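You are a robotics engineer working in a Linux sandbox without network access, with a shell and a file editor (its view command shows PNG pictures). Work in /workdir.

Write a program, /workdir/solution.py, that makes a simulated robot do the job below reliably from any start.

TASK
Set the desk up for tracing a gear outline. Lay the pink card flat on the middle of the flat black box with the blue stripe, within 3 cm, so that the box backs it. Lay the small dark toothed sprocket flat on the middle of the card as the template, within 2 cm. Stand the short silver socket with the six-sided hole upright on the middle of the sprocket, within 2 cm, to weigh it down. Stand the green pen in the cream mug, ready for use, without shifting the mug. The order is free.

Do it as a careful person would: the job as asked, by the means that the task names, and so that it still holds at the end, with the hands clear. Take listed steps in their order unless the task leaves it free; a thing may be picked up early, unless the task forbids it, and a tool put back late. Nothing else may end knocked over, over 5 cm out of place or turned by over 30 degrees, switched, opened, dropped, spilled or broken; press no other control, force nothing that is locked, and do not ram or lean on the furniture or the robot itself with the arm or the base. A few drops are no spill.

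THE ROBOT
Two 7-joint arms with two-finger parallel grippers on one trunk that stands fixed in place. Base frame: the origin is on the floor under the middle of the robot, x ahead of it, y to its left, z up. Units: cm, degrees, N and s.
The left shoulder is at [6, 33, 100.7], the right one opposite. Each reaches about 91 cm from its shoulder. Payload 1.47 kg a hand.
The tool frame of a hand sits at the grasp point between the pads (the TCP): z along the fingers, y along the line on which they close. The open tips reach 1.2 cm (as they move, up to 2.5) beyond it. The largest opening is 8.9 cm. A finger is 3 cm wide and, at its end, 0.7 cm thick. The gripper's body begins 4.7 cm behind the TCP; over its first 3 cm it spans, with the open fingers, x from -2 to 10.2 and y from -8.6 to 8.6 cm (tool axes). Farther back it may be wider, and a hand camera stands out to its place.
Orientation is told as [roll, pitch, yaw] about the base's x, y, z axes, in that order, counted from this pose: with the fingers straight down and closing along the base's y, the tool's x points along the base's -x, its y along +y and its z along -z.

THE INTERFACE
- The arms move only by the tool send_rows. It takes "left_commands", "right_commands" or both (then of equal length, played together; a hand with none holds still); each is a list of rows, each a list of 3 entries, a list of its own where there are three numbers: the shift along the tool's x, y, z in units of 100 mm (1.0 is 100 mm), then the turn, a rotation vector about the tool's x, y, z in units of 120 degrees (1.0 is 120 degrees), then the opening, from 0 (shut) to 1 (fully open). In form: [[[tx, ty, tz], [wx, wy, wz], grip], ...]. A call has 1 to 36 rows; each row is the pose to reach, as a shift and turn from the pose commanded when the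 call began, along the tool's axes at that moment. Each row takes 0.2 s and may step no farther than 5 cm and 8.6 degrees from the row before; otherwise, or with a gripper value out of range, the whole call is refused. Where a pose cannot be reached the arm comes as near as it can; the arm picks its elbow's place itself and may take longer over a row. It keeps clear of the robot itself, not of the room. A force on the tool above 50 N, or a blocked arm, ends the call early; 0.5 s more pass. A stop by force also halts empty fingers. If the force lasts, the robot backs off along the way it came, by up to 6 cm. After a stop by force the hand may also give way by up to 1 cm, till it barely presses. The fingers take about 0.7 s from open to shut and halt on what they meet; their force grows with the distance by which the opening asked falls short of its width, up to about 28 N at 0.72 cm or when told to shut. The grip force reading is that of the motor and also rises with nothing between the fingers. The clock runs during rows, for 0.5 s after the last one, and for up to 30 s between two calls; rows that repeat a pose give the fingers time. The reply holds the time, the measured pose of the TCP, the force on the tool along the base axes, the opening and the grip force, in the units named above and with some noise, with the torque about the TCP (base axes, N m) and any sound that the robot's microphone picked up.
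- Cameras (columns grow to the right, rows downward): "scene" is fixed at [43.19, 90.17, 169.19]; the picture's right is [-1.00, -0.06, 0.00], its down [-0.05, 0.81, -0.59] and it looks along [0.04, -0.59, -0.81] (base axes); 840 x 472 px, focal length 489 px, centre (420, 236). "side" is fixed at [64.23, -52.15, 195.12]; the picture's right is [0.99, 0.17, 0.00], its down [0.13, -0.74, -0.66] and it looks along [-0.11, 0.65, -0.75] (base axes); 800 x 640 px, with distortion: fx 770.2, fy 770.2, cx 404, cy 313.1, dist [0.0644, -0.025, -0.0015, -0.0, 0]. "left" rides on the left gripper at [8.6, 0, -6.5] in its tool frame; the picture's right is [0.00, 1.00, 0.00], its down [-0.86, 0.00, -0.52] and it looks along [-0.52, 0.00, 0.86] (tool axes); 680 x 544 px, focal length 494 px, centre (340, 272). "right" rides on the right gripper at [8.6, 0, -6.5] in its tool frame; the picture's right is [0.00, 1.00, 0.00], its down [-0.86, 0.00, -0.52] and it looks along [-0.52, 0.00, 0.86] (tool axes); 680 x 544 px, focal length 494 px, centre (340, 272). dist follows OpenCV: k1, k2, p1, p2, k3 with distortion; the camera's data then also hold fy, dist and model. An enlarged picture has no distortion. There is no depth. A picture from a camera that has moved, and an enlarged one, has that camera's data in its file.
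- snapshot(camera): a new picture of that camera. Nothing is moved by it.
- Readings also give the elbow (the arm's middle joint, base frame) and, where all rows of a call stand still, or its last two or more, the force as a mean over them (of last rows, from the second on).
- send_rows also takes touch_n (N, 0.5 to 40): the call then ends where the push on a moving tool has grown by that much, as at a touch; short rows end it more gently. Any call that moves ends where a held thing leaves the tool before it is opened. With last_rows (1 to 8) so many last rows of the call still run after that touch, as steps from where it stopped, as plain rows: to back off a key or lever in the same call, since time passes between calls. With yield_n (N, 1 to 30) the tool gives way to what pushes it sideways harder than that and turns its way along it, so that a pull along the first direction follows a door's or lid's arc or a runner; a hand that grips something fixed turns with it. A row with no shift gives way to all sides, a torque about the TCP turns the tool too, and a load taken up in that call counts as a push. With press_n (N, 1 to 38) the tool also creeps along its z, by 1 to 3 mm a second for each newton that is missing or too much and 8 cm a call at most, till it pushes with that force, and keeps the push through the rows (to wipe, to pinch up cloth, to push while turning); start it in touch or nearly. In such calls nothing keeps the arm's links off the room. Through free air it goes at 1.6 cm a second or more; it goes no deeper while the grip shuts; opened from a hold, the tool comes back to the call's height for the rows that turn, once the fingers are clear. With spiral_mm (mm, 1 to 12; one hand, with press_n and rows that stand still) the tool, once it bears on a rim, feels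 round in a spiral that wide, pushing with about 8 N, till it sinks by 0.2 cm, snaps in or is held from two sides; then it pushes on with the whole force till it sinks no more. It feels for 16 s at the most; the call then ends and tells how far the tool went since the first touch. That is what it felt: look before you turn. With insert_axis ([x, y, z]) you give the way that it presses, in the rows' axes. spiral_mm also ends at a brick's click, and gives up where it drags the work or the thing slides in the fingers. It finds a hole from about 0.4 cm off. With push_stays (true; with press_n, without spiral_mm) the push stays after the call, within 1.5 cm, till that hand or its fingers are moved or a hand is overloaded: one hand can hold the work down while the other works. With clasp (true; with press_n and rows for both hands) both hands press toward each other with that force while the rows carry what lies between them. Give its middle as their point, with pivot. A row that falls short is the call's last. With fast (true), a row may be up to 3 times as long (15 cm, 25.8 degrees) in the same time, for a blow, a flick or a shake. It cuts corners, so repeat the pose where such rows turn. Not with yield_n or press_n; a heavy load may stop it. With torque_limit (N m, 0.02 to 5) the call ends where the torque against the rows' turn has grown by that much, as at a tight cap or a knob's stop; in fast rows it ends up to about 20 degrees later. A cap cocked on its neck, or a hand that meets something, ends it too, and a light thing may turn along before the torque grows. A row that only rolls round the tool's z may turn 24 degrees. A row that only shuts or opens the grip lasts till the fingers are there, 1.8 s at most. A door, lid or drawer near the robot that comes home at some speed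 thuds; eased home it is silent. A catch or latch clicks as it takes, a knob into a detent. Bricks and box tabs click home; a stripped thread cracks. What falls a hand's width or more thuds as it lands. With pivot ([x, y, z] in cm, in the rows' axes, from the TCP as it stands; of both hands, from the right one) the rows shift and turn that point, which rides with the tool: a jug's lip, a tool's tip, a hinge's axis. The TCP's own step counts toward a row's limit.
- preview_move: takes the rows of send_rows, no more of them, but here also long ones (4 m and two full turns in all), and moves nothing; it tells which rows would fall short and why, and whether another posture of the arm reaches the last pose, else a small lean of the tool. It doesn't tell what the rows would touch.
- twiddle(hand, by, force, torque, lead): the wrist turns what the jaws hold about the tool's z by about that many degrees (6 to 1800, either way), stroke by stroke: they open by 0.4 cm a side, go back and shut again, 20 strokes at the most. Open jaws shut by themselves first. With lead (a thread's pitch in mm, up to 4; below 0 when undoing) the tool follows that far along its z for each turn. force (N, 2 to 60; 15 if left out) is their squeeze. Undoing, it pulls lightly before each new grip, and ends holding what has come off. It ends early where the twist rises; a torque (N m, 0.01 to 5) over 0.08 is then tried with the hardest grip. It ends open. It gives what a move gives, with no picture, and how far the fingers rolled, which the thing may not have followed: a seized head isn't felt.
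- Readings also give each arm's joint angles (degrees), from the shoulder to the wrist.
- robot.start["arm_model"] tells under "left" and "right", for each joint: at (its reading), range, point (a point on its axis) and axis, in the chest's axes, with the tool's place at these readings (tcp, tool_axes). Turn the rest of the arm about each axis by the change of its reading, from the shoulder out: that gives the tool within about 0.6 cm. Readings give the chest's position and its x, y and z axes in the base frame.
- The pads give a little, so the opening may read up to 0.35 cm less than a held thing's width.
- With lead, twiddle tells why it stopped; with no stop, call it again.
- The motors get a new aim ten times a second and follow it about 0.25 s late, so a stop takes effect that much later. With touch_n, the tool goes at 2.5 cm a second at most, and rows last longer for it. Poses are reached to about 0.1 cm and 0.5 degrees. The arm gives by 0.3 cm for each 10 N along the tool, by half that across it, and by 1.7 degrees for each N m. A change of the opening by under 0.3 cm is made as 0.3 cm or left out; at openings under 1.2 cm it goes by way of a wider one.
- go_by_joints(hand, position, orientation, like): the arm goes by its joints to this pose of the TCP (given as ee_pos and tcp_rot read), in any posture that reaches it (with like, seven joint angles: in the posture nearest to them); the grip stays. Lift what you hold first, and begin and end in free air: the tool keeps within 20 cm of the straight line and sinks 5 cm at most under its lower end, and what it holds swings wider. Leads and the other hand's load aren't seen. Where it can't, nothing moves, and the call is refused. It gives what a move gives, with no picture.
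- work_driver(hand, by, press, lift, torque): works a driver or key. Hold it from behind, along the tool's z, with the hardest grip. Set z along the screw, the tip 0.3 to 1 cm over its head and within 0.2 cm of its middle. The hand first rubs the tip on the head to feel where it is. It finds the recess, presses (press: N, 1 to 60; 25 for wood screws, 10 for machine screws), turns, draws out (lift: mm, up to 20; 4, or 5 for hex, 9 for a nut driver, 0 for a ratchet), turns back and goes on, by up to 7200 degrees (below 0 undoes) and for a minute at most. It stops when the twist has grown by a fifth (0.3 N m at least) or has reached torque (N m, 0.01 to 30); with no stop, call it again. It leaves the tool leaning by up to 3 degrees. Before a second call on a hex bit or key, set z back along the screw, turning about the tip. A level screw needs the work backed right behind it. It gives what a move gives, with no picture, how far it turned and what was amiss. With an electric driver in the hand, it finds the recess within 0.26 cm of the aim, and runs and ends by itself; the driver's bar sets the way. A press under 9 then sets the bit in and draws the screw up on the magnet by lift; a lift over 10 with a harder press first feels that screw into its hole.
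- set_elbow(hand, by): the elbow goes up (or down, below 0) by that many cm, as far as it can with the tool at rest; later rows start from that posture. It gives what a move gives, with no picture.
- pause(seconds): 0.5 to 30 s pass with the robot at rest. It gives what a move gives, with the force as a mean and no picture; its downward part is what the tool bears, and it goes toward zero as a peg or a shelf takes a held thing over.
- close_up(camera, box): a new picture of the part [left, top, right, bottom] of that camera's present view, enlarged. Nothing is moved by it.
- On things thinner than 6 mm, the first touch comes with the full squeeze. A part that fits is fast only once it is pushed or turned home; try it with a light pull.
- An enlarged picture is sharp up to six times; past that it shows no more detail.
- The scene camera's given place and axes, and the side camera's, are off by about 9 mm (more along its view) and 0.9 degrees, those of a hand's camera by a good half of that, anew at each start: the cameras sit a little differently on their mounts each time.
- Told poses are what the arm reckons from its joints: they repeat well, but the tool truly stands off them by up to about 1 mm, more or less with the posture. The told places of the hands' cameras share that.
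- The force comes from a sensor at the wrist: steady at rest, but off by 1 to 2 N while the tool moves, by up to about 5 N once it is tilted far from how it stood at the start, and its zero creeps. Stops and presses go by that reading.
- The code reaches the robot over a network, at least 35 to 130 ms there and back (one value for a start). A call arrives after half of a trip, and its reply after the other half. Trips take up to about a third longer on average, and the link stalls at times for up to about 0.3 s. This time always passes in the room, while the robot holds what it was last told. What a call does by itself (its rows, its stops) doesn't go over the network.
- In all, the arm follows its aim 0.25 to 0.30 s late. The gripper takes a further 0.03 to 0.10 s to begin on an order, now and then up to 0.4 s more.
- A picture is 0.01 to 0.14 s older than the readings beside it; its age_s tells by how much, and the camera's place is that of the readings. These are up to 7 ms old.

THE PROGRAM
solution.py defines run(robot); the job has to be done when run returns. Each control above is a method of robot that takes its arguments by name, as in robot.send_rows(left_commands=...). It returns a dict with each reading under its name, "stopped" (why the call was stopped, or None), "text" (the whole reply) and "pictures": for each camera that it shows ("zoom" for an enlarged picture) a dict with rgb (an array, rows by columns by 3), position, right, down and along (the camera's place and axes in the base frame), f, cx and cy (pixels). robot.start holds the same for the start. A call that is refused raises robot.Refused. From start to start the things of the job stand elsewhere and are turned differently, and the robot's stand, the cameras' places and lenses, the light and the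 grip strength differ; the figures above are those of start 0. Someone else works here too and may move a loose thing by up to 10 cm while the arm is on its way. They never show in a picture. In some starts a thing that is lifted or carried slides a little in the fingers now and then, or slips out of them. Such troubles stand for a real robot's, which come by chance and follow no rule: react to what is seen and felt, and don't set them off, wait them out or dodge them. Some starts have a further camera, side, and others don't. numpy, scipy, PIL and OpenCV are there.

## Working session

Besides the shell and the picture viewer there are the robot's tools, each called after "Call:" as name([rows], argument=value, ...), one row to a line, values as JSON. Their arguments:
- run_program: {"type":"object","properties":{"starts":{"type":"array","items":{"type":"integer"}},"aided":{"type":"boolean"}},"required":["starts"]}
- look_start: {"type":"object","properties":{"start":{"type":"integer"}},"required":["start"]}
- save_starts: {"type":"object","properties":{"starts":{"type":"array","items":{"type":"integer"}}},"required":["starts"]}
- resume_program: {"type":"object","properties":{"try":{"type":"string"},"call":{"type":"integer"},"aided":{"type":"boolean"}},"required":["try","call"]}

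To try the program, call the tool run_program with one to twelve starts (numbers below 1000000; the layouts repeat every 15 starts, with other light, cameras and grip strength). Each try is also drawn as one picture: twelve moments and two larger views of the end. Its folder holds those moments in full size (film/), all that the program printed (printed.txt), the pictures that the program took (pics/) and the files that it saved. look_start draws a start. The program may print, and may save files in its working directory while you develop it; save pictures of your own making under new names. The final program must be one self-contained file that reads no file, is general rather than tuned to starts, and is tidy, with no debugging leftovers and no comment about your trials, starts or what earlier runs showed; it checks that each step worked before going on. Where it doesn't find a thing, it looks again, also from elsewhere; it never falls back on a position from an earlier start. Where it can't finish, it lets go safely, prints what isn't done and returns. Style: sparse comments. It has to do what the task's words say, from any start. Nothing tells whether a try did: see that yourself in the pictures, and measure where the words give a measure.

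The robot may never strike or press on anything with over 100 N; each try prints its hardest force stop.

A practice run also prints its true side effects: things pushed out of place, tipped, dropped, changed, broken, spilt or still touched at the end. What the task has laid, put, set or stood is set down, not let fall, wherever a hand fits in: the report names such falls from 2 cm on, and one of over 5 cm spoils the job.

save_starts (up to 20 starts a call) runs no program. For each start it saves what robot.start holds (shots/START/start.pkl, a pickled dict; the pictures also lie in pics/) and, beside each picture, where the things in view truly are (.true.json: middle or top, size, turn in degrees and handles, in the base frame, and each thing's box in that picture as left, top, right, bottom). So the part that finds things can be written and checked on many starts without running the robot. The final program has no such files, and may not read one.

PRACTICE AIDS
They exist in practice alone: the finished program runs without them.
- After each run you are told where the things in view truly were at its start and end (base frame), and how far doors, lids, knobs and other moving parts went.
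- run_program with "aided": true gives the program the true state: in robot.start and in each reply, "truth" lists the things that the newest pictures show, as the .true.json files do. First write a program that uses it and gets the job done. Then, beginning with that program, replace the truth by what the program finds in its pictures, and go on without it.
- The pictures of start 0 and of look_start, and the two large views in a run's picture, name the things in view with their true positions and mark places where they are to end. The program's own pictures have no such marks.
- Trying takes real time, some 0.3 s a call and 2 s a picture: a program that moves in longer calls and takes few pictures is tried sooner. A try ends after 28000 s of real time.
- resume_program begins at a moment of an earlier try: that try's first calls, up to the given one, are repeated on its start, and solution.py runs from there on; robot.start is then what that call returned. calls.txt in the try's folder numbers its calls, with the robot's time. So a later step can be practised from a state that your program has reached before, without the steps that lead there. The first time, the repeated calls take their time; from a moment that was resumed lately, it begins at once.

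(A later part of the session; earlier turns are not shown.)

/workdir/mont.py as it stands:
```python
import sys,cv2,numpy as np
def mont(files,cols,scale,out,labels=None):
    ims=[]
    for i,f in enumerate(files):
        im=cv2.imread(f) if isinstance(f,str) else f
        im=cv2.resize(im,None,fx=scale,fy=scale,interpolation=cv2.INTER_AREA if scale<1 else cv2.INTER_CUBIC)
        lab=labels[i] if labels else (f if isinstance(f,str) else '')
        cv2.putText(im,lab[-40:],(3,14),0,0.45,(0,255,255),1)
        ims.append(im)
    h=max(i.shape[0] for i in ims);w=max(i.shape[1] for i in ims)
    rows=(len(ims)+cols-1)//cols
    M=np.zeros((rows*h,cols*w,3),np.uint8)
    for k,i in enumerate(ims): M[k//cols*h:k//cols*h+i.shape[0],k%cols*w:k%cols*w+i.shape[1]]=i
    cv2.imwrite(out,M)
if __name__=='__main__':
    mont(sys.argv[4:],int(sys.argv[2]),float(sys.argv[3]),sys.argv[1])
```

View /workdir/v/a.png

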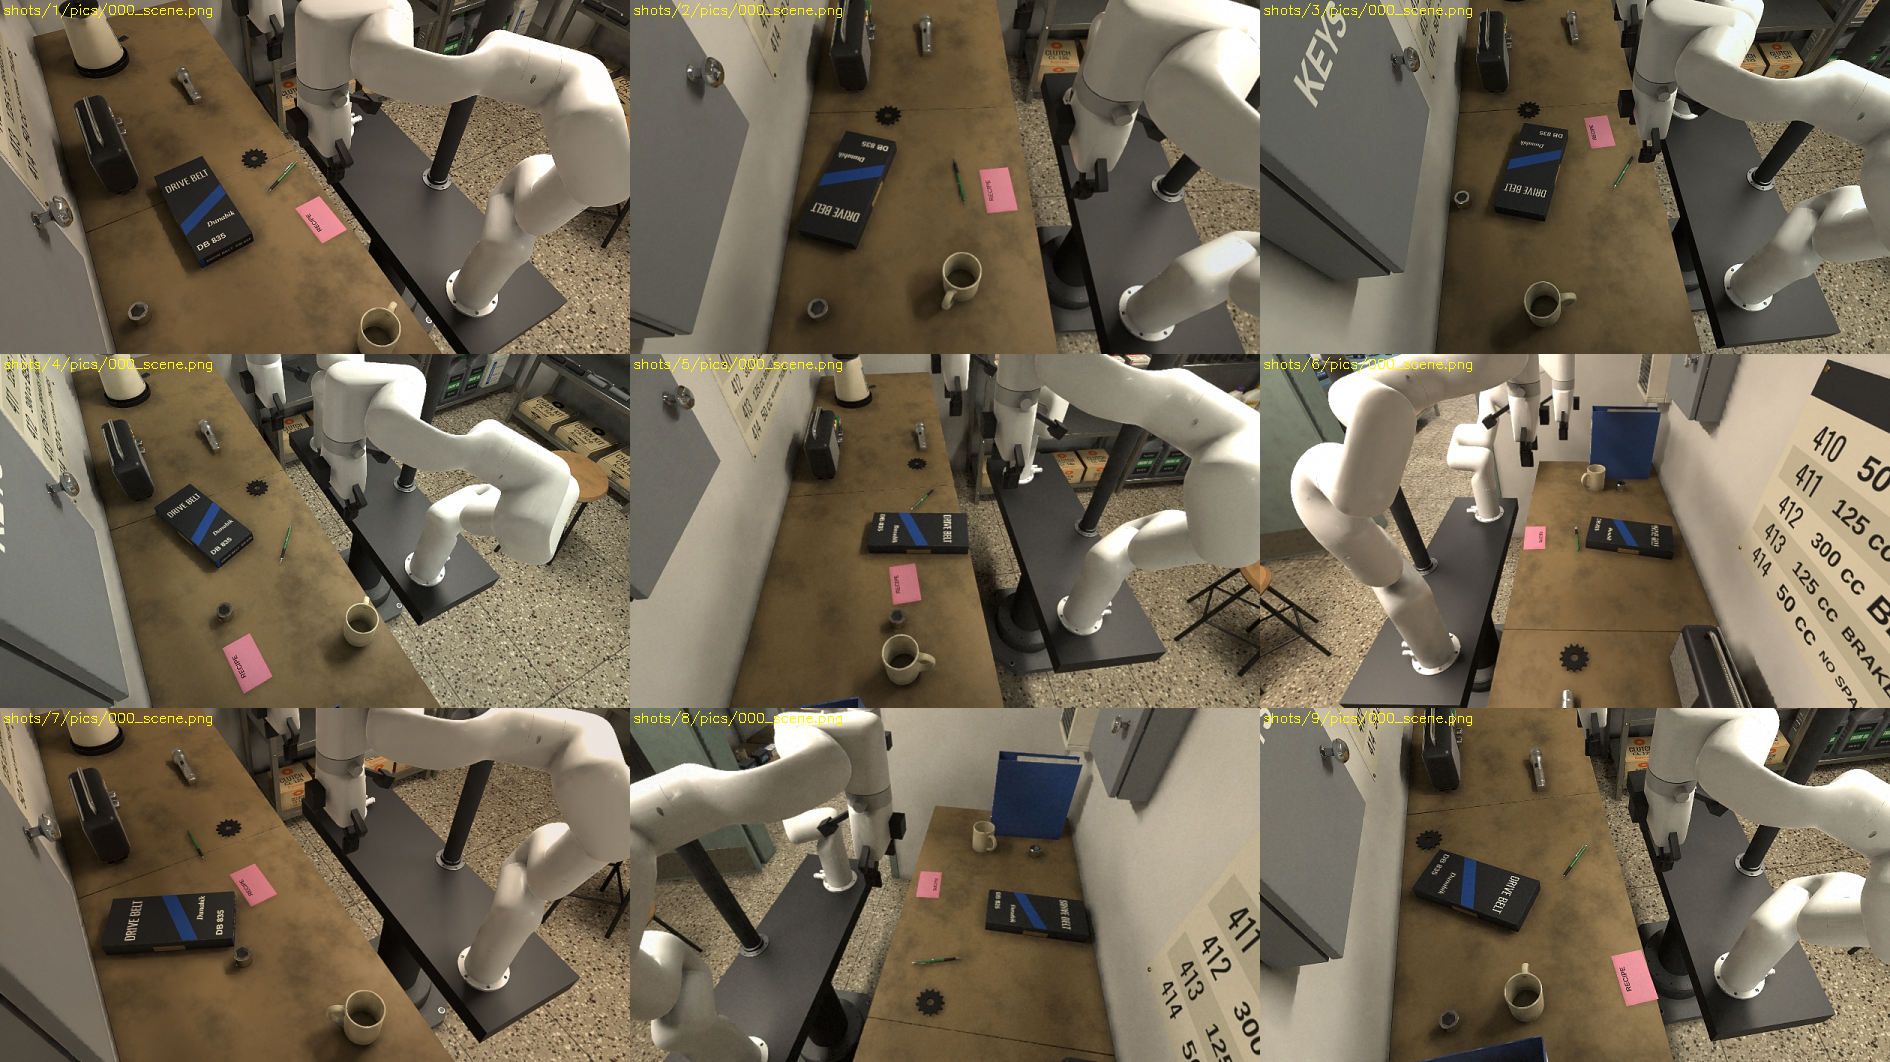

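View /workdir/v/b.png

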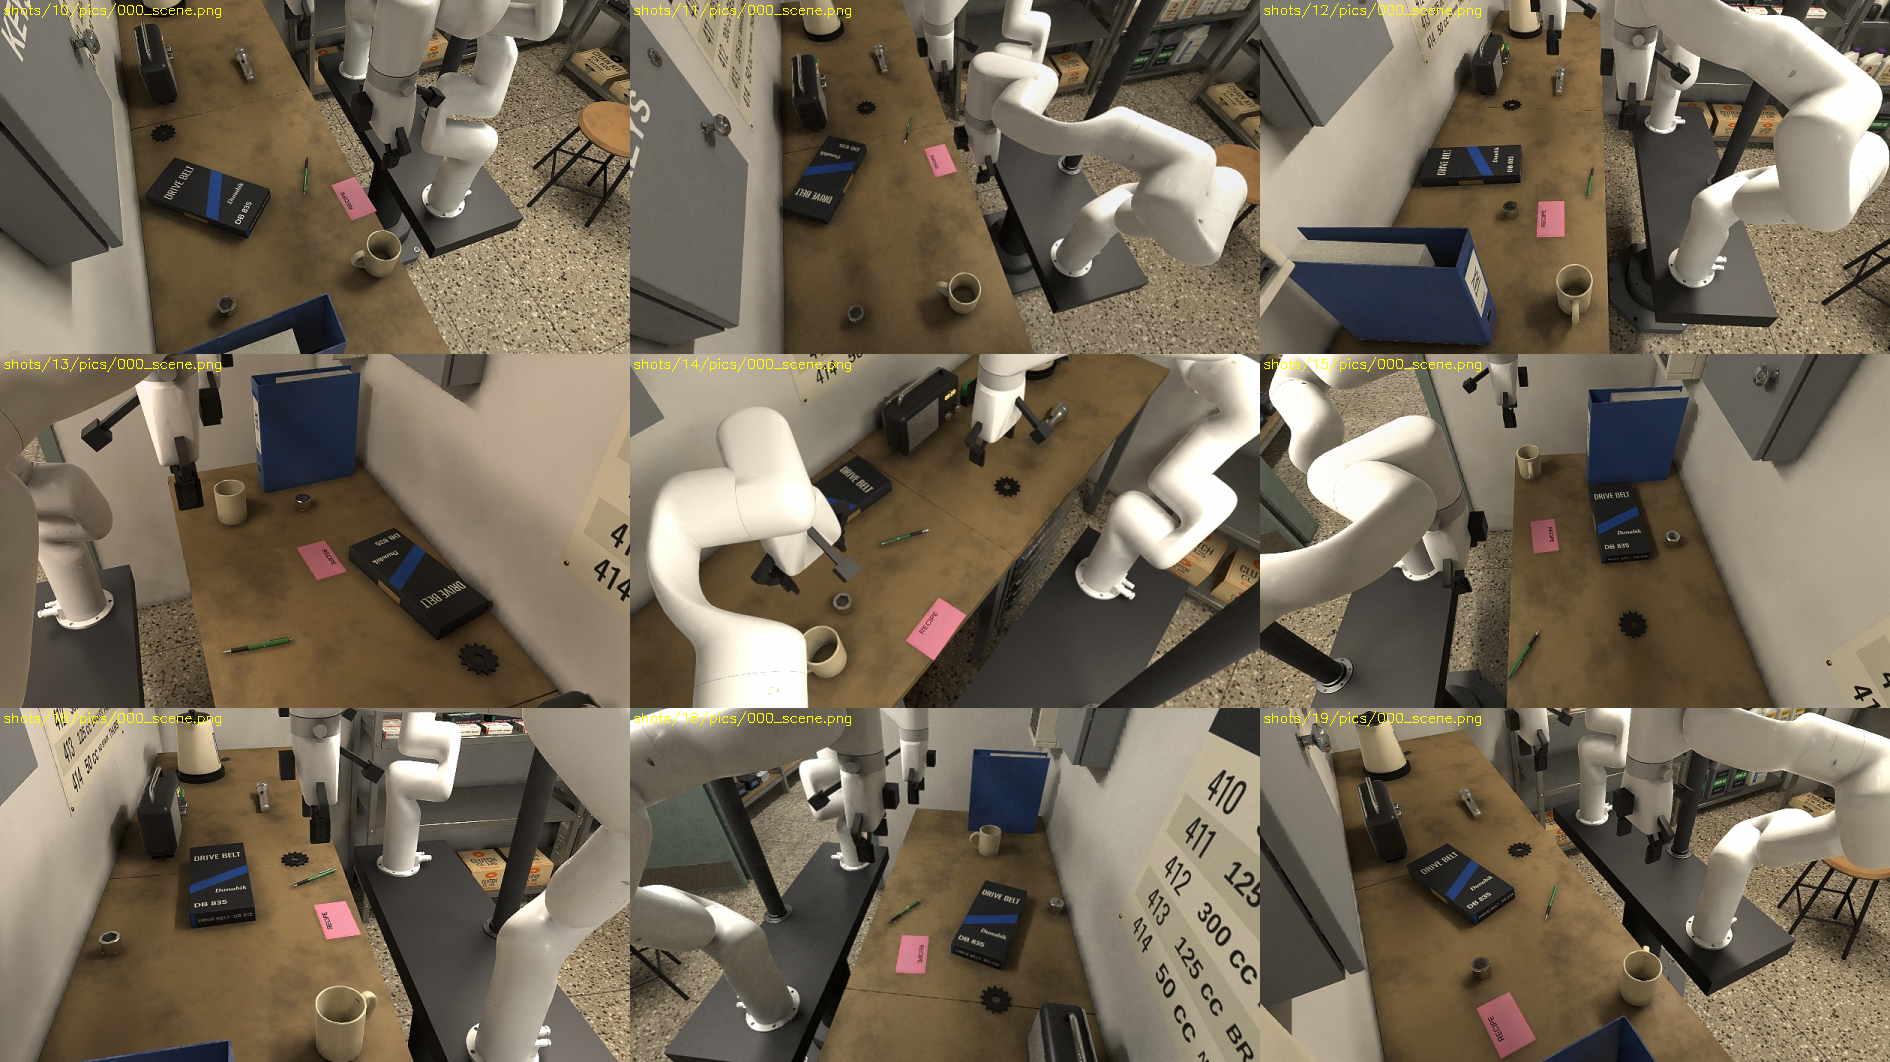

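```bash
cd /workdir; python3 mont.py v/a.png 4 0.7 $(for i in 1 4 5 9 13 14; do echo shots/$i/pics/000_right.png shots/$i/pics/000_left.png; done)
python3 - <<'E'
import json
for s in range(20):
    o=[]
    for c in ['left','right','scene','side']:
        j=json.load(open(f'/workdir/shots/{s}/pics/000_{c}.json'))
        o.append((c,j['f'],j['cx'],j['cy'],j.get('dist')))
    print(s,o)
E
```

```text
0 [('left', 494.5, 340.0, 272.0, None), ('right', 494.5, 340.0, 272.0, None), ('scene', 489.2, 420.0, 236.0, None), ('side', 770.2, 404.0, 313.1, [0.0644, -0.025, -0.0015, -0.0, 0])]
1 [('left', 494.5, 340.0, 272.0, None), ('right', 494.5, 340.0, 272.0, None), ('scene', 581.6, 420.0, 236.0, None), ('side', 655.2, 404.0, 313.1, [0.0644, -0.025, -0.0015, -0.0, 0])]
2 [('left', 494.5, 340.0, 272.0, None), ('right', 494.5, 340.0, 272.0, None), ('scene', 546.9, 420.0, 236.0, None), ('side', 721.5, 404.0, 313.1, [0.0644, -0.025, -0.0015, -0.0, 0])]
3 [('left', 494.5, 340.0, 272.0, None), ('right', 494.5, 340.0, 272.0, None), ('scene', 500.9, 420.0, 236.0, None), ('side', 785.5, 404.0, 313.1, [0.0644, -0.025, -0.0015, -0.0, 0])]
4 [('left', 494.5, 340.0, 272.0, None), ('right', 494.5, 340.0, 272.0, None), ('scene', 499.0, 420.0, 236.0, None), ('side', 863.7, 404.0, 313.1, [0.0644, -0.025, -0.0015, -0.0, 0])]
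5 [('left', 494.5, 340.0, 272.0, None), ('right', 494.5, 340.0, 272.0, None), ('scene', 460.7, 420.0, 236.0, None), ('side', 547.4, 404.0, 313.1, [0.0644, -0.025, -0.0015, -0.0, 0])]
6 [('left', 494.5, 340.0, 272.0, None), ('right', 494.5, 340.0, 272.0, None), ('scene', 404.5, 420.0, 236.0, None), ('side', 863.7, 404.0, 313.1, [0.0644, -0.025, -0.0015, -0.0, 0])]
7 [('left', 494.5, 340.0, 272.0, None), ('right', 494.5, 340.0, 272.0, None), ('scene', 613.8, 420.0, 236.0, None), ('side', 565.6, 404.0, 313.1, [0.0644, -0.025, -0.0015, -0.0, 0])]
8 [('left', 494.5, 340.0, 272.0, None), ('right', 494.5, 340.0, 272.0, None), ('scene', 445.8, 420.0, 236.0, None), ('side', 863.7, 404.0, 313.1, [0.0644, -0.025, -0.0015, -0.0, 0])]
9 [('left', 494.5, 340.0, 272.0, None), ('right', 494.5, 340.0, 272.0, None), ('scene', 586.3, 420.0, 236.0, None), ('side', 863.7, 404.0, 313.1, [0.0644, -0.025, -0.0015, -0.0, 0])]
10 [('left', 494.5, 340.0, 272.0, None), ('right', 494.5, 340.0, 272.0, None), ('scene', 524.0, 420.0, 236.0, None), ('side', 734.2, 404.0, 313.1, [0.0644, -0.025, -0.0015, -0.0, 0])]
11 [('left', 494.5, 340.0, 272.0, None), ('right', 494.5, 340.0, 272.0, None), ('scene', 468.0, 420.0, 236.0, None), ('side', 536.2, 404.0, 313.1, [0.0644, -0.025, -0.0015, -0.0, 0])]
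12 [('left', 494.5, 340.0, 272.0, None), ('right', 494.5, 340.0, 272.0, None), ('scene', 473.6, 420.0, 236.0, None), ('side', 826.0, 404.0, 313.1, [0.0644, -0.025, -0.0015, -0.0, 0])]
13 [('left', 494.5, 340.0, 272.0, None), ('right', 494.5, 340.0, 272.0, None), ('scene', 640.4, 420.0, 236.0, None), ('side', 788.5, 404.0, 313.1, [0.0644, -0.025, -0.0015, -0.0, 0])]
14 [('left', 494.5, 340.0, 272.0, None), ('right', 494.5, 340.0, 272.0, None), ('scene', 572.2, 420.0, 236.0, None), ('side', 693.3, 404.0, 313.1, [0.0644, -0.025, -0.0015, -0.0, 0])]
15 [('left', 494.5, 340.0, 272.0, None), ('right', 494.5, 340.0, 272.0, None), ('scene', 467.9, 420.0, 236.0, None), ('side', 863.7, 404.0, 313.1, [0.0644, -0.025, -0.0015, -0.0, 0])]
16 [('left', 494.5, 340.0, 272.0, None), ('right', 494.5, 340.0, 272.0, None), ('scene', 648.4, 420.0, 236.0, None), ('side', 707.7, 404.0, 313.1, [0.0644, -0.025, -0.0015, -0.0, 0])]
17 [('left', 494.5, 340.0, 272.0, None), ('right', 494.5, 340.0, 272.0, None), ('scene', 583.5, 420.0, 236.0, None), ('side', 693.3, 404.0, 313.1, [0.0644, -0.025, -0.0015, -0.0, 0])]
18 [('left', 494.5, 340.0, 272.0, None), ('right', 494.5, 340.0, 272.0, None), ('scene', 432.4, 420.0, 236.0, None), ('side', 841.4, 404.0, 313.1, [0.0644, -0.025, -0.0015, -0.0, 0])]
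19 [('left', 494.5, 340.0, 272.0, None), ('right', 494.5, 340.0, 272.0, None), ('scene', 535.9, 420.0, 236.0, None), ('side', 601.3, 404.0, 313.1, [0.0644, -0.025, -0.0015, -0.0, 0])]
```

View /workdir/v/a.png

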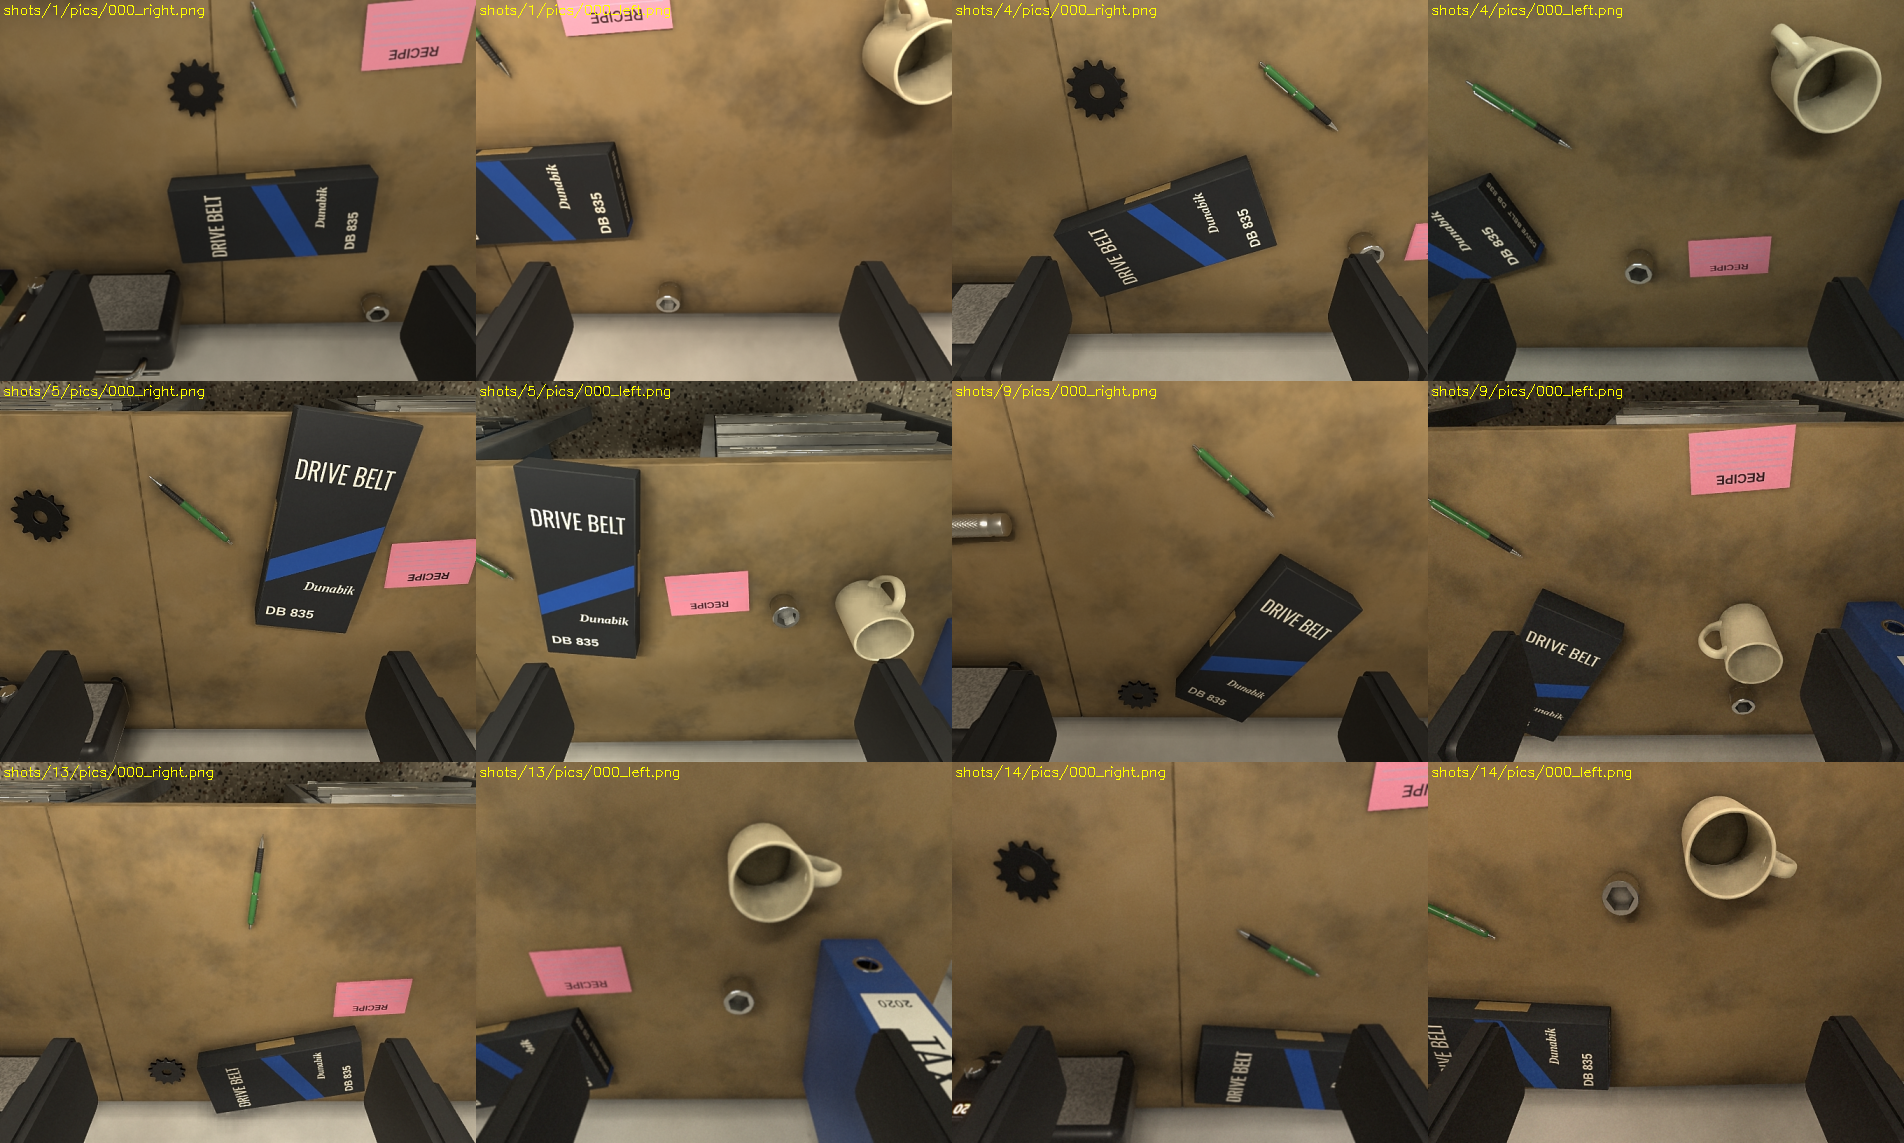

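```bash
cd /workdir; mkdir -p exp; cat > exp/base.py <<'E'
import numpy as np, cv2, pickle, time
from scipy.spatial.transform import Rotation as Rot
np.set_printoptions(precision=2,suppress=True,linewidth=200)
R0=np.diag([-1.,1,-1])
def rpy2R(r): return Rot.from_euler('xyz',r,degrees=True).as_matrix()@R0
def R2rpy(R): return Rot.from_matrix(R@R0.T).as_euler('xyz',degrees=True)
def rot(ax,deg): 
    ax=np.array(ax,float); return Rot.from_rotvec(ax/np.linalg.norm(ax)*np.radians(deg)).as_matrix()
class B:
    def __init__(s,robot):
        s.r=robot; s.st=robot.start; s.g={h:min(1,s.st[h+'_opening']/8.87) for h in('left','right')}; s.n=0; s.truth=robot.start.get('truth')
    def upd(s,r):
        s.st={**s.st,**r}; return r
    def pose(s,h): return np.array(s.st[h+'_ee_pos']),rpy2R(s.st[h+'_tcp_rot'])
    def rows(s,h,way,g=None,step=3.,ang=6.):
        p0,Ra=s.pose(h); p,R=p0,Ra; out=[]; g0=s.g[h]
        for w in way:
            q,Q=np.array(w[0],float),w[1] if w[1] is not None else R
            g1=w[2] if len(w)>2 else (g if g is not None else g0)
            rv=Rot.from_matrix(R.T@Q).as_rotvec()
            n=max(1,int(np.ceil(max(np.linalg.norm(q-p)/step,np.degrees(np.linalg.norm(rv))/ang))))
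            for i in range(1,n+1):
                t=i/n
                out.append((p+(q-p)*t,R@Rot.from_rotvec(rv*t).as_matrix(),g0+(g1-g0)*t if len(w)>2 else g1))
            p,R,g0=q,Q,g1
        return out
    def enc(s,h,rows):
        p0,Ra=s.pose(h)
        return [[(Ra.T@(p-p0)/10).tolist(),(np.degrees(Rot.from_matrix(Ra.T@R).as_rotvec())/120).tolist(),float(g)] for p,R,g in rows]
    def path(s,h,way,g=None,step=3.,ang=6.,hold=0,**kw):
        rows=s.rows(h,way,g,step,ang); rows+=rows[-1:]*hold
        for i in range(0,len(rows),36):
            r=s.upd(s.r.send_rows(**{h+'_commands':s.enc(h,rows[i:i+36])},**kw))
            s.g[h]=rows[i:i+36][-1][2]
            if r['stopped']: break
        return r
    def go(s,h,p,R=None,g=None,**kw): return s.path(h,[(p,R)],g,**kw)
    def grip(s,h,g):
        s.g[h]=g
        return s.upd(s.r.send_rows(**{h+'_commands':[[[0,0,0],[0,0,0],float(g)]]}))
    def show(s,h,tag=''):
        t=s.st; print(tag,'t',t['time'],h,t[h+'_ee_pos'],t[h+'_tcp_rot'],'F',t[h+'_ft_force'],'op',t[h+'_opening'],t[h+'_finger_force'],'q',t[h+'_joint angles'],'stop',t['stopped'])
    def snap(s,c):
        r=s.upd(s.r.snapshot(camera=c)); return r['pictures'][c]
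    def zoom(s,c,P,w=20):
        pic=s.r.start['pictures'][c] if c in s.r.start['pictures'] else s.snap(c)
        d=np.array(P)-pic['position']; z=d@pic['along']; u=pic['cx']+pic['f']*(d@pic['right'])/z; v=pic['cy']+pic['f']*(d@pic['down'])/z; k=pic['f']*w/z
        H,W=pic['rgb'].shape[:2]
        try: return s.r.close_up(camera=c,box=[int(max(0,u-k)),int(max(0,v-k)),int(min(W,u+k)),int(min(H,v+k))])
        except Exception as e: print('zoom',e)
    def thing(s,name):
        for t in s.st.get('truth') or []:
            if name in t['name'] : return t
E
cat > exp/e1.py <<'E'
def run(robot):
    b=B(robot)
    print(list(robot.start.keys())); print([m for m in dir(robot) if not m.startswith('_')])
    print(str(robot.start['truth'])[:600])
    h='right'
    t0=time.time()
    r=b.go(h,[50,-8,95],R0); print(time.time()-t0, r.keys(), list(r['pictures'])); print(r['text'])
    for g in (1,0.8,0.6,0.4,0.2,0):
        b.grip(h,g); b.show(h,'grip %s'%g)
        b.go(h,[50,-8,86],R0)
        r=b.go(h,[50,-8,82],R0,step=0.25,touch_n=2); b.show(h,'touch')
        r=b.upd(robot.pause(seconds=0.5)); b.show(h,'pause')
        b.go(h,[50,-8,88],R0)
    print(r['text'])
    R=rot([0,0,1],90)@R0
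    r=robot.preview_move(right_commands=b.enc(h,[(np.array([90,-8,90.]),R0,1)])); print(r)
    r=robot.preview_move(right_commands=b.enc(h,[(np.array([60,-8,90.]),R0,1)])); print(r)
    b.go(h,[50,10,110],R0,g=1)
    b.go('left',[30,55,125],R0,g=1)
    for R in (R0,rot([0,0,1],-90)@R0):
        b.go(h,[50,10,110],R)
        for g in (1,0):
            b.grip(h,g); b.show(h)
            b.zoom('side',[50,10,122]); b.zoom('scene',[50,10,122]); b.snap('right')
E
cat exp/base.py exp/e1.py > solution.py
```

```text
(no output)
```

Call:
run_program(starts=[0], aided=true)

```text
start 0: the program ran to its end; ended at 56 s after 53 calls; force stops 0; side effects: none; picture: runs/002_start0/film.png
truly, at the start (base frame, cm): index card middle [44.9, 35.1, 82.1], turned -86.0 degrees; drive belt box middle [67.9, 38.4, 84.0], turned 1.0 degrees; thirteen-tooth sprocket middle [66.8, 3.9, 82.3], turned -155.0 degrees; socket middle [83.3, 29.1, 83.8], turned 174.0 degrees; pen middle [39.1, -1.5, 82.5], turned 55.0 degrees; mug middle [41.1, 62.9, 86.7], turned -86.0 degrees
truly, at the end (base frame, cm): index card middle [44.9, 35.1, 82.1], turned -86.0 degrees; drive belt box middle [67.9, 38.4, 84.0], turned 1.0 degrees; thirteen-tooth sprocket middle [66.8, 3.9, 82.3], turned -155.0 degrees; socket middle [83.3, 29.1, 83.8], turned 174.0 degrees; pen middle [39.1, -1.5, 82.5], turned 55.0 degrees; mug middle [41.1, 62.9, 86.7], turned -86.0 degrees
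 [67.9, 38.4, 84.0], 'size': [14.0, 30.0, 4.0], 'yaw': 1.0, 'tilt': 0, 'foot_top_z': [82.0, 86.0]}, {'name': 'thirteen-tooth sprocket', 'centre': [66.8, 3.9, 82.3], 'size': [7.3, 7.3, 0.6], 'yaw': -155.0, 'tilt': 0, 'foot_top_z': [82.0, 82.6]}, {'name': 'socket', 'centre': [83.3, 29.1, 83.8], 'size': [4.2, 4.2, 3.6], 'yaw': 174.0, 'tilt': 0, 'foot_top_z': [82.0, 85.6]}, {'name': 'pen', 'centre': [39.1, -1.5, 82.5], 'size': [14.2, 1.2, 1.0], 'yaw': 55.0, 'tilt': 0, 'foot_top_z': [82.0, 83.0]}, {'name': 'mug', 'centre': [41.1, 62.9, 86.7], 'size': [11.6, 7.8, 9.5], 'yaw': -86.0, 'tilt': 0, 'foot_top_z': [82.0, 91.5], 'handles': [[41.5, 57.6, 87.5]]}, {'name': 'torch', 'centre': [53.0, -36.4, 84.2], 'size': [16.7, 4.4, 4.4], 'yaw': -90.0, 'tilt': 0, 'foot_top_z': [82.0, 86.4], 'handles': [[52.9, -34.1, 83.8]]}], 'pictures': {}}
{'stopped': None, 'text': 'every row is in reach', 'every row is in reach': '', 'truth': [{'name': 'index card', 'centre': [44.9, 35.1, 82.1], 'size': [12.7, 7.6, 0.2], 'yaw': -86.0, 'tilt': 0, 'foot_top_z': [82.0, 82.2]}, {'name': 'drive belt box', 'centre': [67.9, 38.4, 84.0], 'size': [14.0, 30.0, 4.0], 'yaw': 1.0, 'tilt': 0, 'foot_top_z': [82.0, 86.0]}, {'name': 'thirteen-tooth sprocket', 'centre': [66.8, 3.9, 82.3], 'size': [7.3, 7.3, 0.6], 'yaw': -155.0, 'tilt': 0, 'foot_top_z': [82.0, 82.6]}, {'name': 'socket', 'centre': [83.3, 29.1, 83.8], 'size': [4.2, 4.2, 3.6], 'yaw': 174.0, 'tilt': 0, 'foot_top_z': [82.0, 85.6]}, {'name': 'pen', 'centre': [39.1, -1.5, 82.5], 'size': [14.2, 1.2, 1.0], 'yaw': 55.0, 'tilt': 0, 'foot_top_z': [82.0, 83.0]}, {'name': 'mug', 'centre': [41.1, 62.9, 86.7], 'size': [11.6, 7.8, 9.5], 'yaw': -86.0, 'tilt': 0, 'foot_top_z': [82.0, 91.5], 'handles': [[41.5, 57.6, 87.5]]}, {'name': 'torch', 'centre': [53.0, -36.4, 84.2],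 'size': [16.7, 4.4, 4.4], 'yaw': -90.0, 'tilt': 0, 'foot_top_z': [82.0, 86.4], 'handles': [[52.9, -34.1, 83.8]]}], 'pictures': {}}
 t 47.0 right [50.04, 10.0, 109.99] [0.1, 0.2, 0.2] F [-0.3, -0.2, 0.2] op 8.87 0.1 q [43.6, 36.2, 1.4, 44.1, -0.6, 99.8, -135.6] stop None
 t 48.8 right [50.04, 10.0, 109.99] [0.1, 0.2, 0.2] F [-0.2, 0.1, 0.0] op 0.0 21.9 q [43.6, 36.2, 1.4, 44.1, -0.6, 99.8, -135.6] stop None
 t 54.3 right [49.99, 10.04, 109.97] [-0.1, 0.1, -90.1] F [-0.3, 0.2, -0.2] op 8.87 0.1 q [51.1, 36.5, -14.3, 44.4, 8.7, 99.9, -49.0] stop None
 t 55.9 right [49.99, 10.04, 109.97] [-0.1, 0.0, -90.1] F [-0.2, 0.2, -0.2] op 0.0 22.8 q [51.1, 36.5, -14.3, 44.4, 8.7, 99.9, -49.0] stop None
```

```bash
cd /workdir; ls runs/002_start0 runs/002_start0/pics runs/002_start0/film; sed "s/'truth'.*//" runs/002_start0/printed.txt | cut -c1-420; head -8 runs/002_start0/calls.txt | cut -c1-200
```

```text
runs/002_start0:
calls.txt
film
film.png
pics
printed.txt
solution.py

runs/002_start0/film:
00_0s.png
01_8s.png
02_15s.png
03_15s.png
04_21s.png
05_27s.png
06_33s.png
07_39s.png
08_45s.png
09_45s.png
10_53s.png
11_56s.png

runs/002_start0/pics:
000_left.json
000_left.png
000_right.json
000_right.png
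000_scene.json
000_scene.png
000_side.json
000_side.png
045_zoom.json
045_zoom.png
046_zoom.json
046_zoom.png
047_right.json
047_right.png
049_zoom.json
049_zoom.png
050_zoom.json
050_zoom.png
051_right.json
051_right.png
055_zoom.json
055_zoom.png
056_zoom.json
056_zoom.png
057_right.json
057_right.png
059_zoom.json
059_zoom.png
060_zoom.json
060_zoom.png
061_right.json
061_right.png
['stopped', 'text', 'time', 'left_ee_pos', 'left_tcp_rot', 'left_ft_force', 'left_torque', 'left_opening', 'left_finger_force', 'left_joint angles', 'left_elbow', 'right_ee_pos', 'right_tcp_rot', 'right_ft_force', 'right_torque', 'right_opening', 'right_finger_force', 'right_joint angles', 'right_elbow', 'chest position', 'chest axes', 
['Refused', 'start']
[{'name': 'index card', 'centre': [44.9, 35.1, 82.1], 'size': [12.7, 7.6, 0.2], 'yaw': -86.0, 'tilt': 0, 'foot_top_z': [82.0, 82.2]}, {'name': 'drive belt box', 'centre': [67.9, 38.4, 84.0], 'size': [14.0, 30.0, 4.0], 'yaw': 1.0, 'tilt': 0, 'foot_top_z': [82.0, 86.0]}, {'name': 'thirteen-tooth sprocket', 'centre': [66.8, 3.9, 82.3], 'size': [7.3, 7.3, 0.6], 'yaw': -155.0, 'tilt': 0, 'foot_top_z': [82.0, 82.6]}, {'nam
7.517697334289551 dict_keys(['stopped', 'text', 'time', 'left_ee_pos', 'left_tcp_rot', 'left_ft_force', 'left_torque', 'left_opening', 'left_finger_force', 'left_joint angles', 'left_elbow', 'right_ee_pos', 'right_tcp_rot', 'right_ft_force', 'right_torque', 'right_opening', 'right_finger_force', 'right_joint angles', 'right_elbow', "right joints allow a turn about the tool's z of", 'chest position', 'chest axes', 
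time: 3.0
left_ee_pos: [36.29, 39.49, 122.42]
left_tcp_rot: [0.0, 0.0, 0.0]
left_ft_force: [0.0, 0.0, -0.1]
left_torque: [0.0, -0.02, -0.01]
left_opening: 8.87
left_finger_force: 0.2
left_joint angles: [-73.0, -33.6, 34.1, 95.6, 19.6, 112.0, 144.1]
left_elbow: [5.1, 20.11, 127.48]
right_ee_pos: [49.99, -7.98, 94.99]
right_tcp_rot: [0.1, -0.1, -0.1]
right_ft_force: [-0.2, 0.1, 0.2]
right_torque: [-0.01, -0.03, 0.0]
right_opening: 8.87
right_finger_force: 0.0
right_joint angles: [38.6, 7.8, -9.4, 110.6, 1.5, 61.7, -151.4]
right_elbow: [13.6, -28.01, 129.01]
right joints allow a turn about the tool's z of: [330.0, -20.0]
chest position: [-0.0, 0.0, 100.71]
chest axes: [[1.0, 0.0, 0.0], [0.0, 1.0, -0.0001], [0.0, 0.0001, 1.0]]
grip 1 t 3.8 right [49.94, -7.98, 94.97] [0.1, -0.1, -0.1] F [-0.2, 0.0, 0.3] op 8.87 0.0 q [38.6, 7.6, -9.4, 110.8, 1.4, 61.5, -151.3] stop None
touch t 8.2 right [50.01, -7.99, 83.32] [0.0, 0.1, -0.1] F [-0.3, -0.3, 0.9] op 8.87 0.0 q [39.7, 17.4, -10.5, 118.7, 4.5, 44.3, -153.5] stop stopped in row 13 (right hand): the force on the tool changed by as much as was asked; the commanded pose now lies on the row's line, as far along as the tool got
pause t 9.3 right [50.01, -7.98, 83.32] [0.0, 0.1, -0.1] F [-0.2, -0.4, 0.7] op 8.87 0.2 q [39.7, 17.4, -10.5, 118.7, 4.5, 44.3, -153.5] stop None
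grip 0.8 t 11.2 right [49.95, -8.06, 87.96] [0.0, 0.0, 0.3] F [-0.2, -0.1, 0.1] op 7.09 0.0 q [39.5, 12.7, -10.4, 116.5, 2.9, 51.0, -152.8] stop None
touch t 14.7 right [49.95, -7.94, 83.94] [0.0, 0.0, -0.2] F [-0.1, 0.0, 0.3] op 7.09 0.1 q [38.8, 16.6, -9.5, 118.6, 3.8, 45.1, -152.8] stop stopped in row 11 (right hand): the force on the tool changed by as much as was asked; the commanded pose now lies on the row's line, as far along as the tool got
pause t 15.7 right [49.95, -7.94, 83.94] [0.0, 0.0, -0.2] F [-0.2, 0.0, 0.2] op 7.09 0.1 q [38.8, 16.6, -9.5, 118.6, 3.8, 45.1, -152.8] stop None
grip 0.6 t 17.7 right [49.98, -8.03, 87.95] [0.0, 0.0, -0.2] F [-0.4, 0.0, 0.1] op 5.28 0.0 q [38.5, 12.7, -9.4, 116.4, 2.6, 51.1, -152.1] stop None
touch t 20.8 right [50.01, -8.05, 84.33] [0.0, 0.0, 0.3] F [0.0, -0.1, 0.6] op 5.28 0.0 q [37.8, 16.2, -8.6, 118.4, 3.3, 45.7, -153.1] stop stopped in row 9 (right hand): the force on the tool changed by as much as was asked; the commanded pose now lies on the row's line, as far along as the tool got
pause t 21.8 right [50.01, -8.04, 84.33] [0.0, 0.0, 0.3] F [-0.1, -0.3, 0.3] op 5.28 0.0 q [37.8, 16.2, -8.6, 118.4, 3.3, 45.7, -153.1] stop None
grip 0.4 t 23.8 right [49.97, -7.99, 87.97] [0.0, 0.0, -0.2] F [-0.1, 0.0, -0.2] op 3.59 0.1 q [37.7, 12.7, -8.5, 116.4, 2.4, 51.1, -151.9] stop None
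touch t 26.8 right [50.03, -7.95, 84.52] [0.0, 0.0, -0.2] F [-0.3, -0.4, 0.5] op 3.59 0.1 q [37.0, 16.0, -7.8, 118.2, 3.0, 46.0, -152.3] stop stopped in row 8 (right hand): the force on the tool changed by as much as was asked; the commanded pose now lies on the row's line, as far along as the tool got
pause t 27.8 right [50.04, -7.94, 84.52] [0.0, 0.0, -0.2] F [-0.4, 0.0, 0.4] op 3.59 0.1 q [37.1, 16.0, -7.8, 118.1, 3.0, 46.0, -152.3] stop None
grip 0.2 t 29.8 right [49.94, -8.03, 88.0] [-0.1, 0.1, 0.4] F [-0.2, -0.2, -0.1] op 1.81 0.1 q [36.8, 12.6, -7.6, 116.4, 2.1, 51.2, -152.2] stop None
touch t 32.7 right [50.03, -8.0, 84.6] [0.0, 0.1, -0.2] F [-0.1, -0.1, 0.6] op 1.81 0.0 q [36.2, 15.9, -7.0, 118.1, 2.6, 46.2, -152.2] stop stopped in row 8 (right hand): the force on the tool changed by as much as was asked; the commanded pose now lies on the row's line, as far along as the tool got
pause t 33.7 right [50.03, -8.0, 84.6] [-0.1, 0.1, -0.2] F [-0.2, -0.2, 0.4] op 1.81 0.1 q [36.2, 15.9, -7.0, 118.1, 2.6, 46.2, -152.1] stop None
grip 0 t 35.7 right [49.97, -8.02, 88.02] [0.0, -0.1, -0.1] F [-0.2, 0.0, 0.0] op 0.0 22.4 q [36.1, 12.5, -6.8, 116.6, 1.8, 51.0, -151.6] stop None
touch t 38.8 right [49.99, -8.01, 84.49] [0.0, -0.1, 0.4] F [-0.2, 0.1, 0.6] op 0.0 22.9 q [35.4, 15.9, -6.1, 118.4, 2.2, 45.8, -152.4] stop stopped in row 8 (right hand): the force on the tool changed by as much as was asked; the commanded pose now lies on the row's line, as far along as the tool got
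pause t 39.9 right [49.99, -8.01, 84.49] [0.0, -0.1, 0.4] F [-0.5, 0.1, 0.4] op 0.0 22.6 q [35.4, 15.8, -6.1, 118.4, 2.3, 45.8, -152.4] stop None
time: 39.9
left_ee_pos: [36.29, 39.49, 122.42]
left_tcp_rot: [0.0, 0.0, 0.0]
left_ft_force: [0.2, -0.4, -0.2]
left_mean force: [0.19, -0.34, -0.29]
left_torque: [0.06, 0.03, 0.0]
left_opening: 8.87
left_finger_force: 0.1
left_joint angles: [-73.0, -33.6, 34.1, 95.6, 19.6, 112.0, 144.1]
left_elbow: [5.1, 20.11, 127.48]
right_ee_pos: [49.99, -8.01, 84.49]
right_tcp_rot: [0.0, -0.1, 0.4]
right_ft_force: [-0.5, 0.1, 0.4]
right_mean force: [-0.43, 0.14, 0.47]
right_torque: [-0.02, -0.06, 0.0]
right_opening: 0.0
right_finger_force: 22.6
right_joint angles: [35.4, 15.8, -6.1, 118.4, 2.3, 45.8, -152.4]
right_elbow: [16.89, -25.91, 127.51]
chest position: [-0.0, 0.0, 100.71]
chest axes: [[1.0, 0.0, 0.0], [0.0, 1.0, 0.0], [0.0, 0.0, 1.0]]
{'stopped': None, 'text': 'right hand would fall short: row 1 (row 1: the arm is stretched; short by 17.4 cm and 0.0 degrees; no clear posture reaches the last pose from here)', 'right hand would fall short': 'row 1 (row 1: the arm is stretched; short by 17.4 cm and 0.0 degrees; no clear posture reaches the last pose from here)', 
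{'stopped': None, 'text': 'every row is in reach', 'every row is in reach': '', 
 t 47.0 right [50.04, 10.0, 109.99] [0.1, 0.2, 0.2] F [-0.3, -0.2, 0.2] op 8.87 0.1 q [43.6, 36.2, 1.4, 44.1, -0.6, 99.8, -135.6] stop None
 t 48.8 right [50.04, 10.0, 109.99] [0.1, 0.2, 0.2] F [-0.2, 0.1, 0.0] op 0.0 21.9 q [43.6, 36.2, 1.4, 44.1, -0.6, 99.8, -135.6] stop None
 t 54.3 right [49.99, 10.04, 109.97] [-0.1, 0.1, -90.1] F [-0.3, 0.2, -0.2] op 8.87 0.1 q [51.1, 36.5, -14.3, 44.4, 8.7, 99.9, -49.0] stop None
 t 55.9 right [49.99, 10.04, 109.97] [-0.1, 0.0, -90.1] F [-0.2, 0.2, -0.2] op 0.0 22.8 q [51.1, 36.5, -14.3, 44.4, 8.7, 99.9, -49.0] stop None
1 3.0 s send_rows
2 3.8 s send_rows
3 5.0 s send_rows
4 8.2 s send_rows
5 9.3 s pause
6 10.2 s send_rows
7 11.2 s send_rows
8 12.0 s send_rows
```

View /workdir/runs/002_start0/film.png

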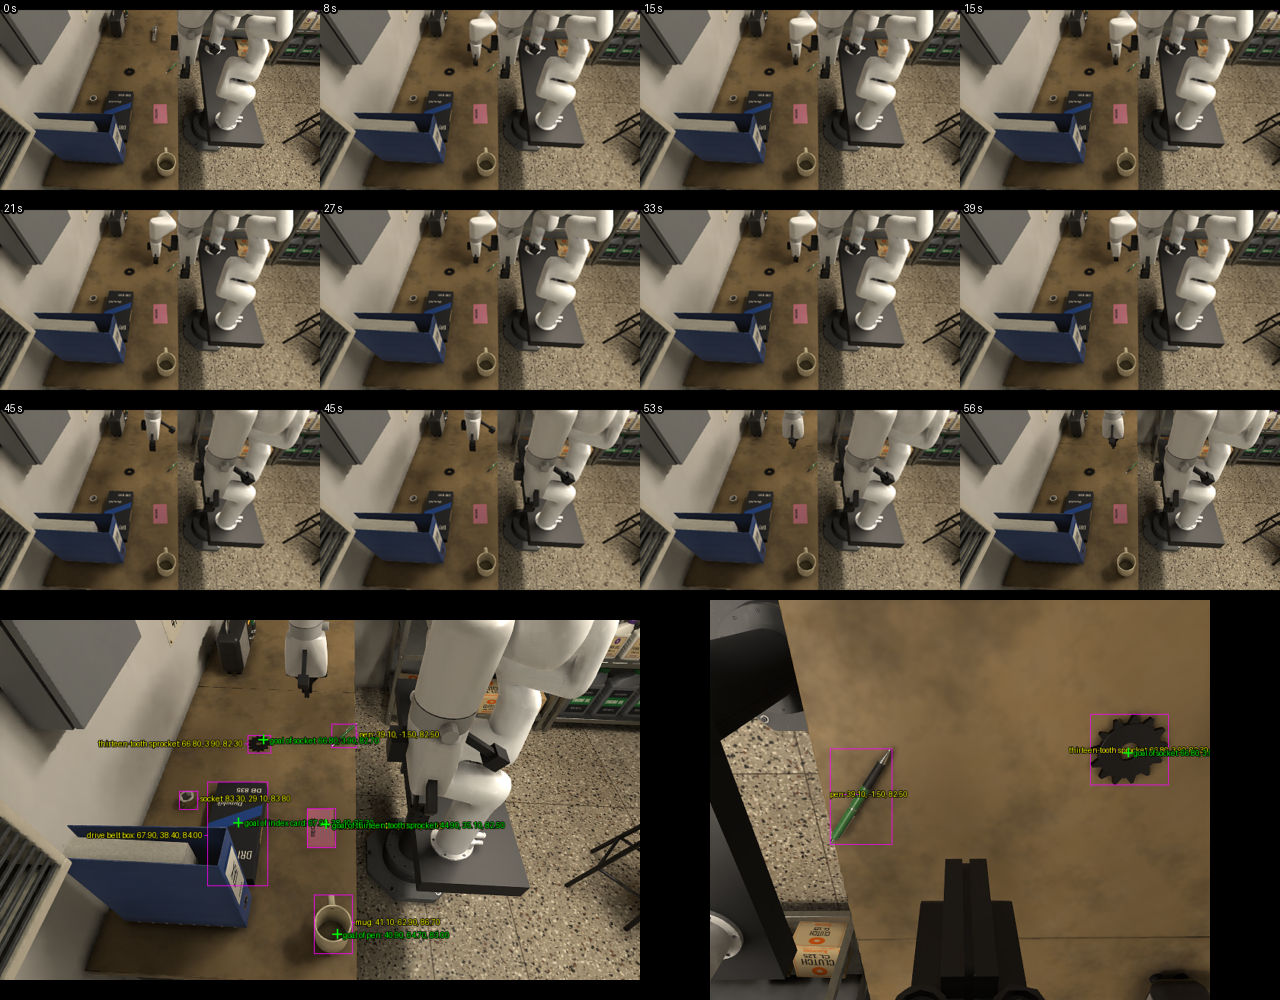

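```bash
cd /workdir; p=runs/002_start0/pics; cat $p/045_zoom.json; python3 -c "
import cv2
for n in '045 046 055 056'.split(): print(cv2.imread('$p/'+n+'_zoom.png').shape)"; python3 mont.py v/a.png 4 0.55 $p/045_zoom.png $p/049_zoom.png $p/055_zoom.png $p/059_zoom.png $p/046_zoom.png $p/050_zoom.png $p/056_zoom.png $p/060_zoom.png
```

```text
{"position": [64.23, -52.15, 195.12], "right": [0.986, 0.1669, 0.0], "down": [0.1257, -0.7428, -0.6577], "along": [-0.1098, 0.6484, -0.7533], "f": 1554.4, "cx": 459.0, "cy": 317.7, "age_s": 0.114}(640, 800, 3)
(472, 840, 3)
(640, 800, 3)
(472, 840, 3)
```

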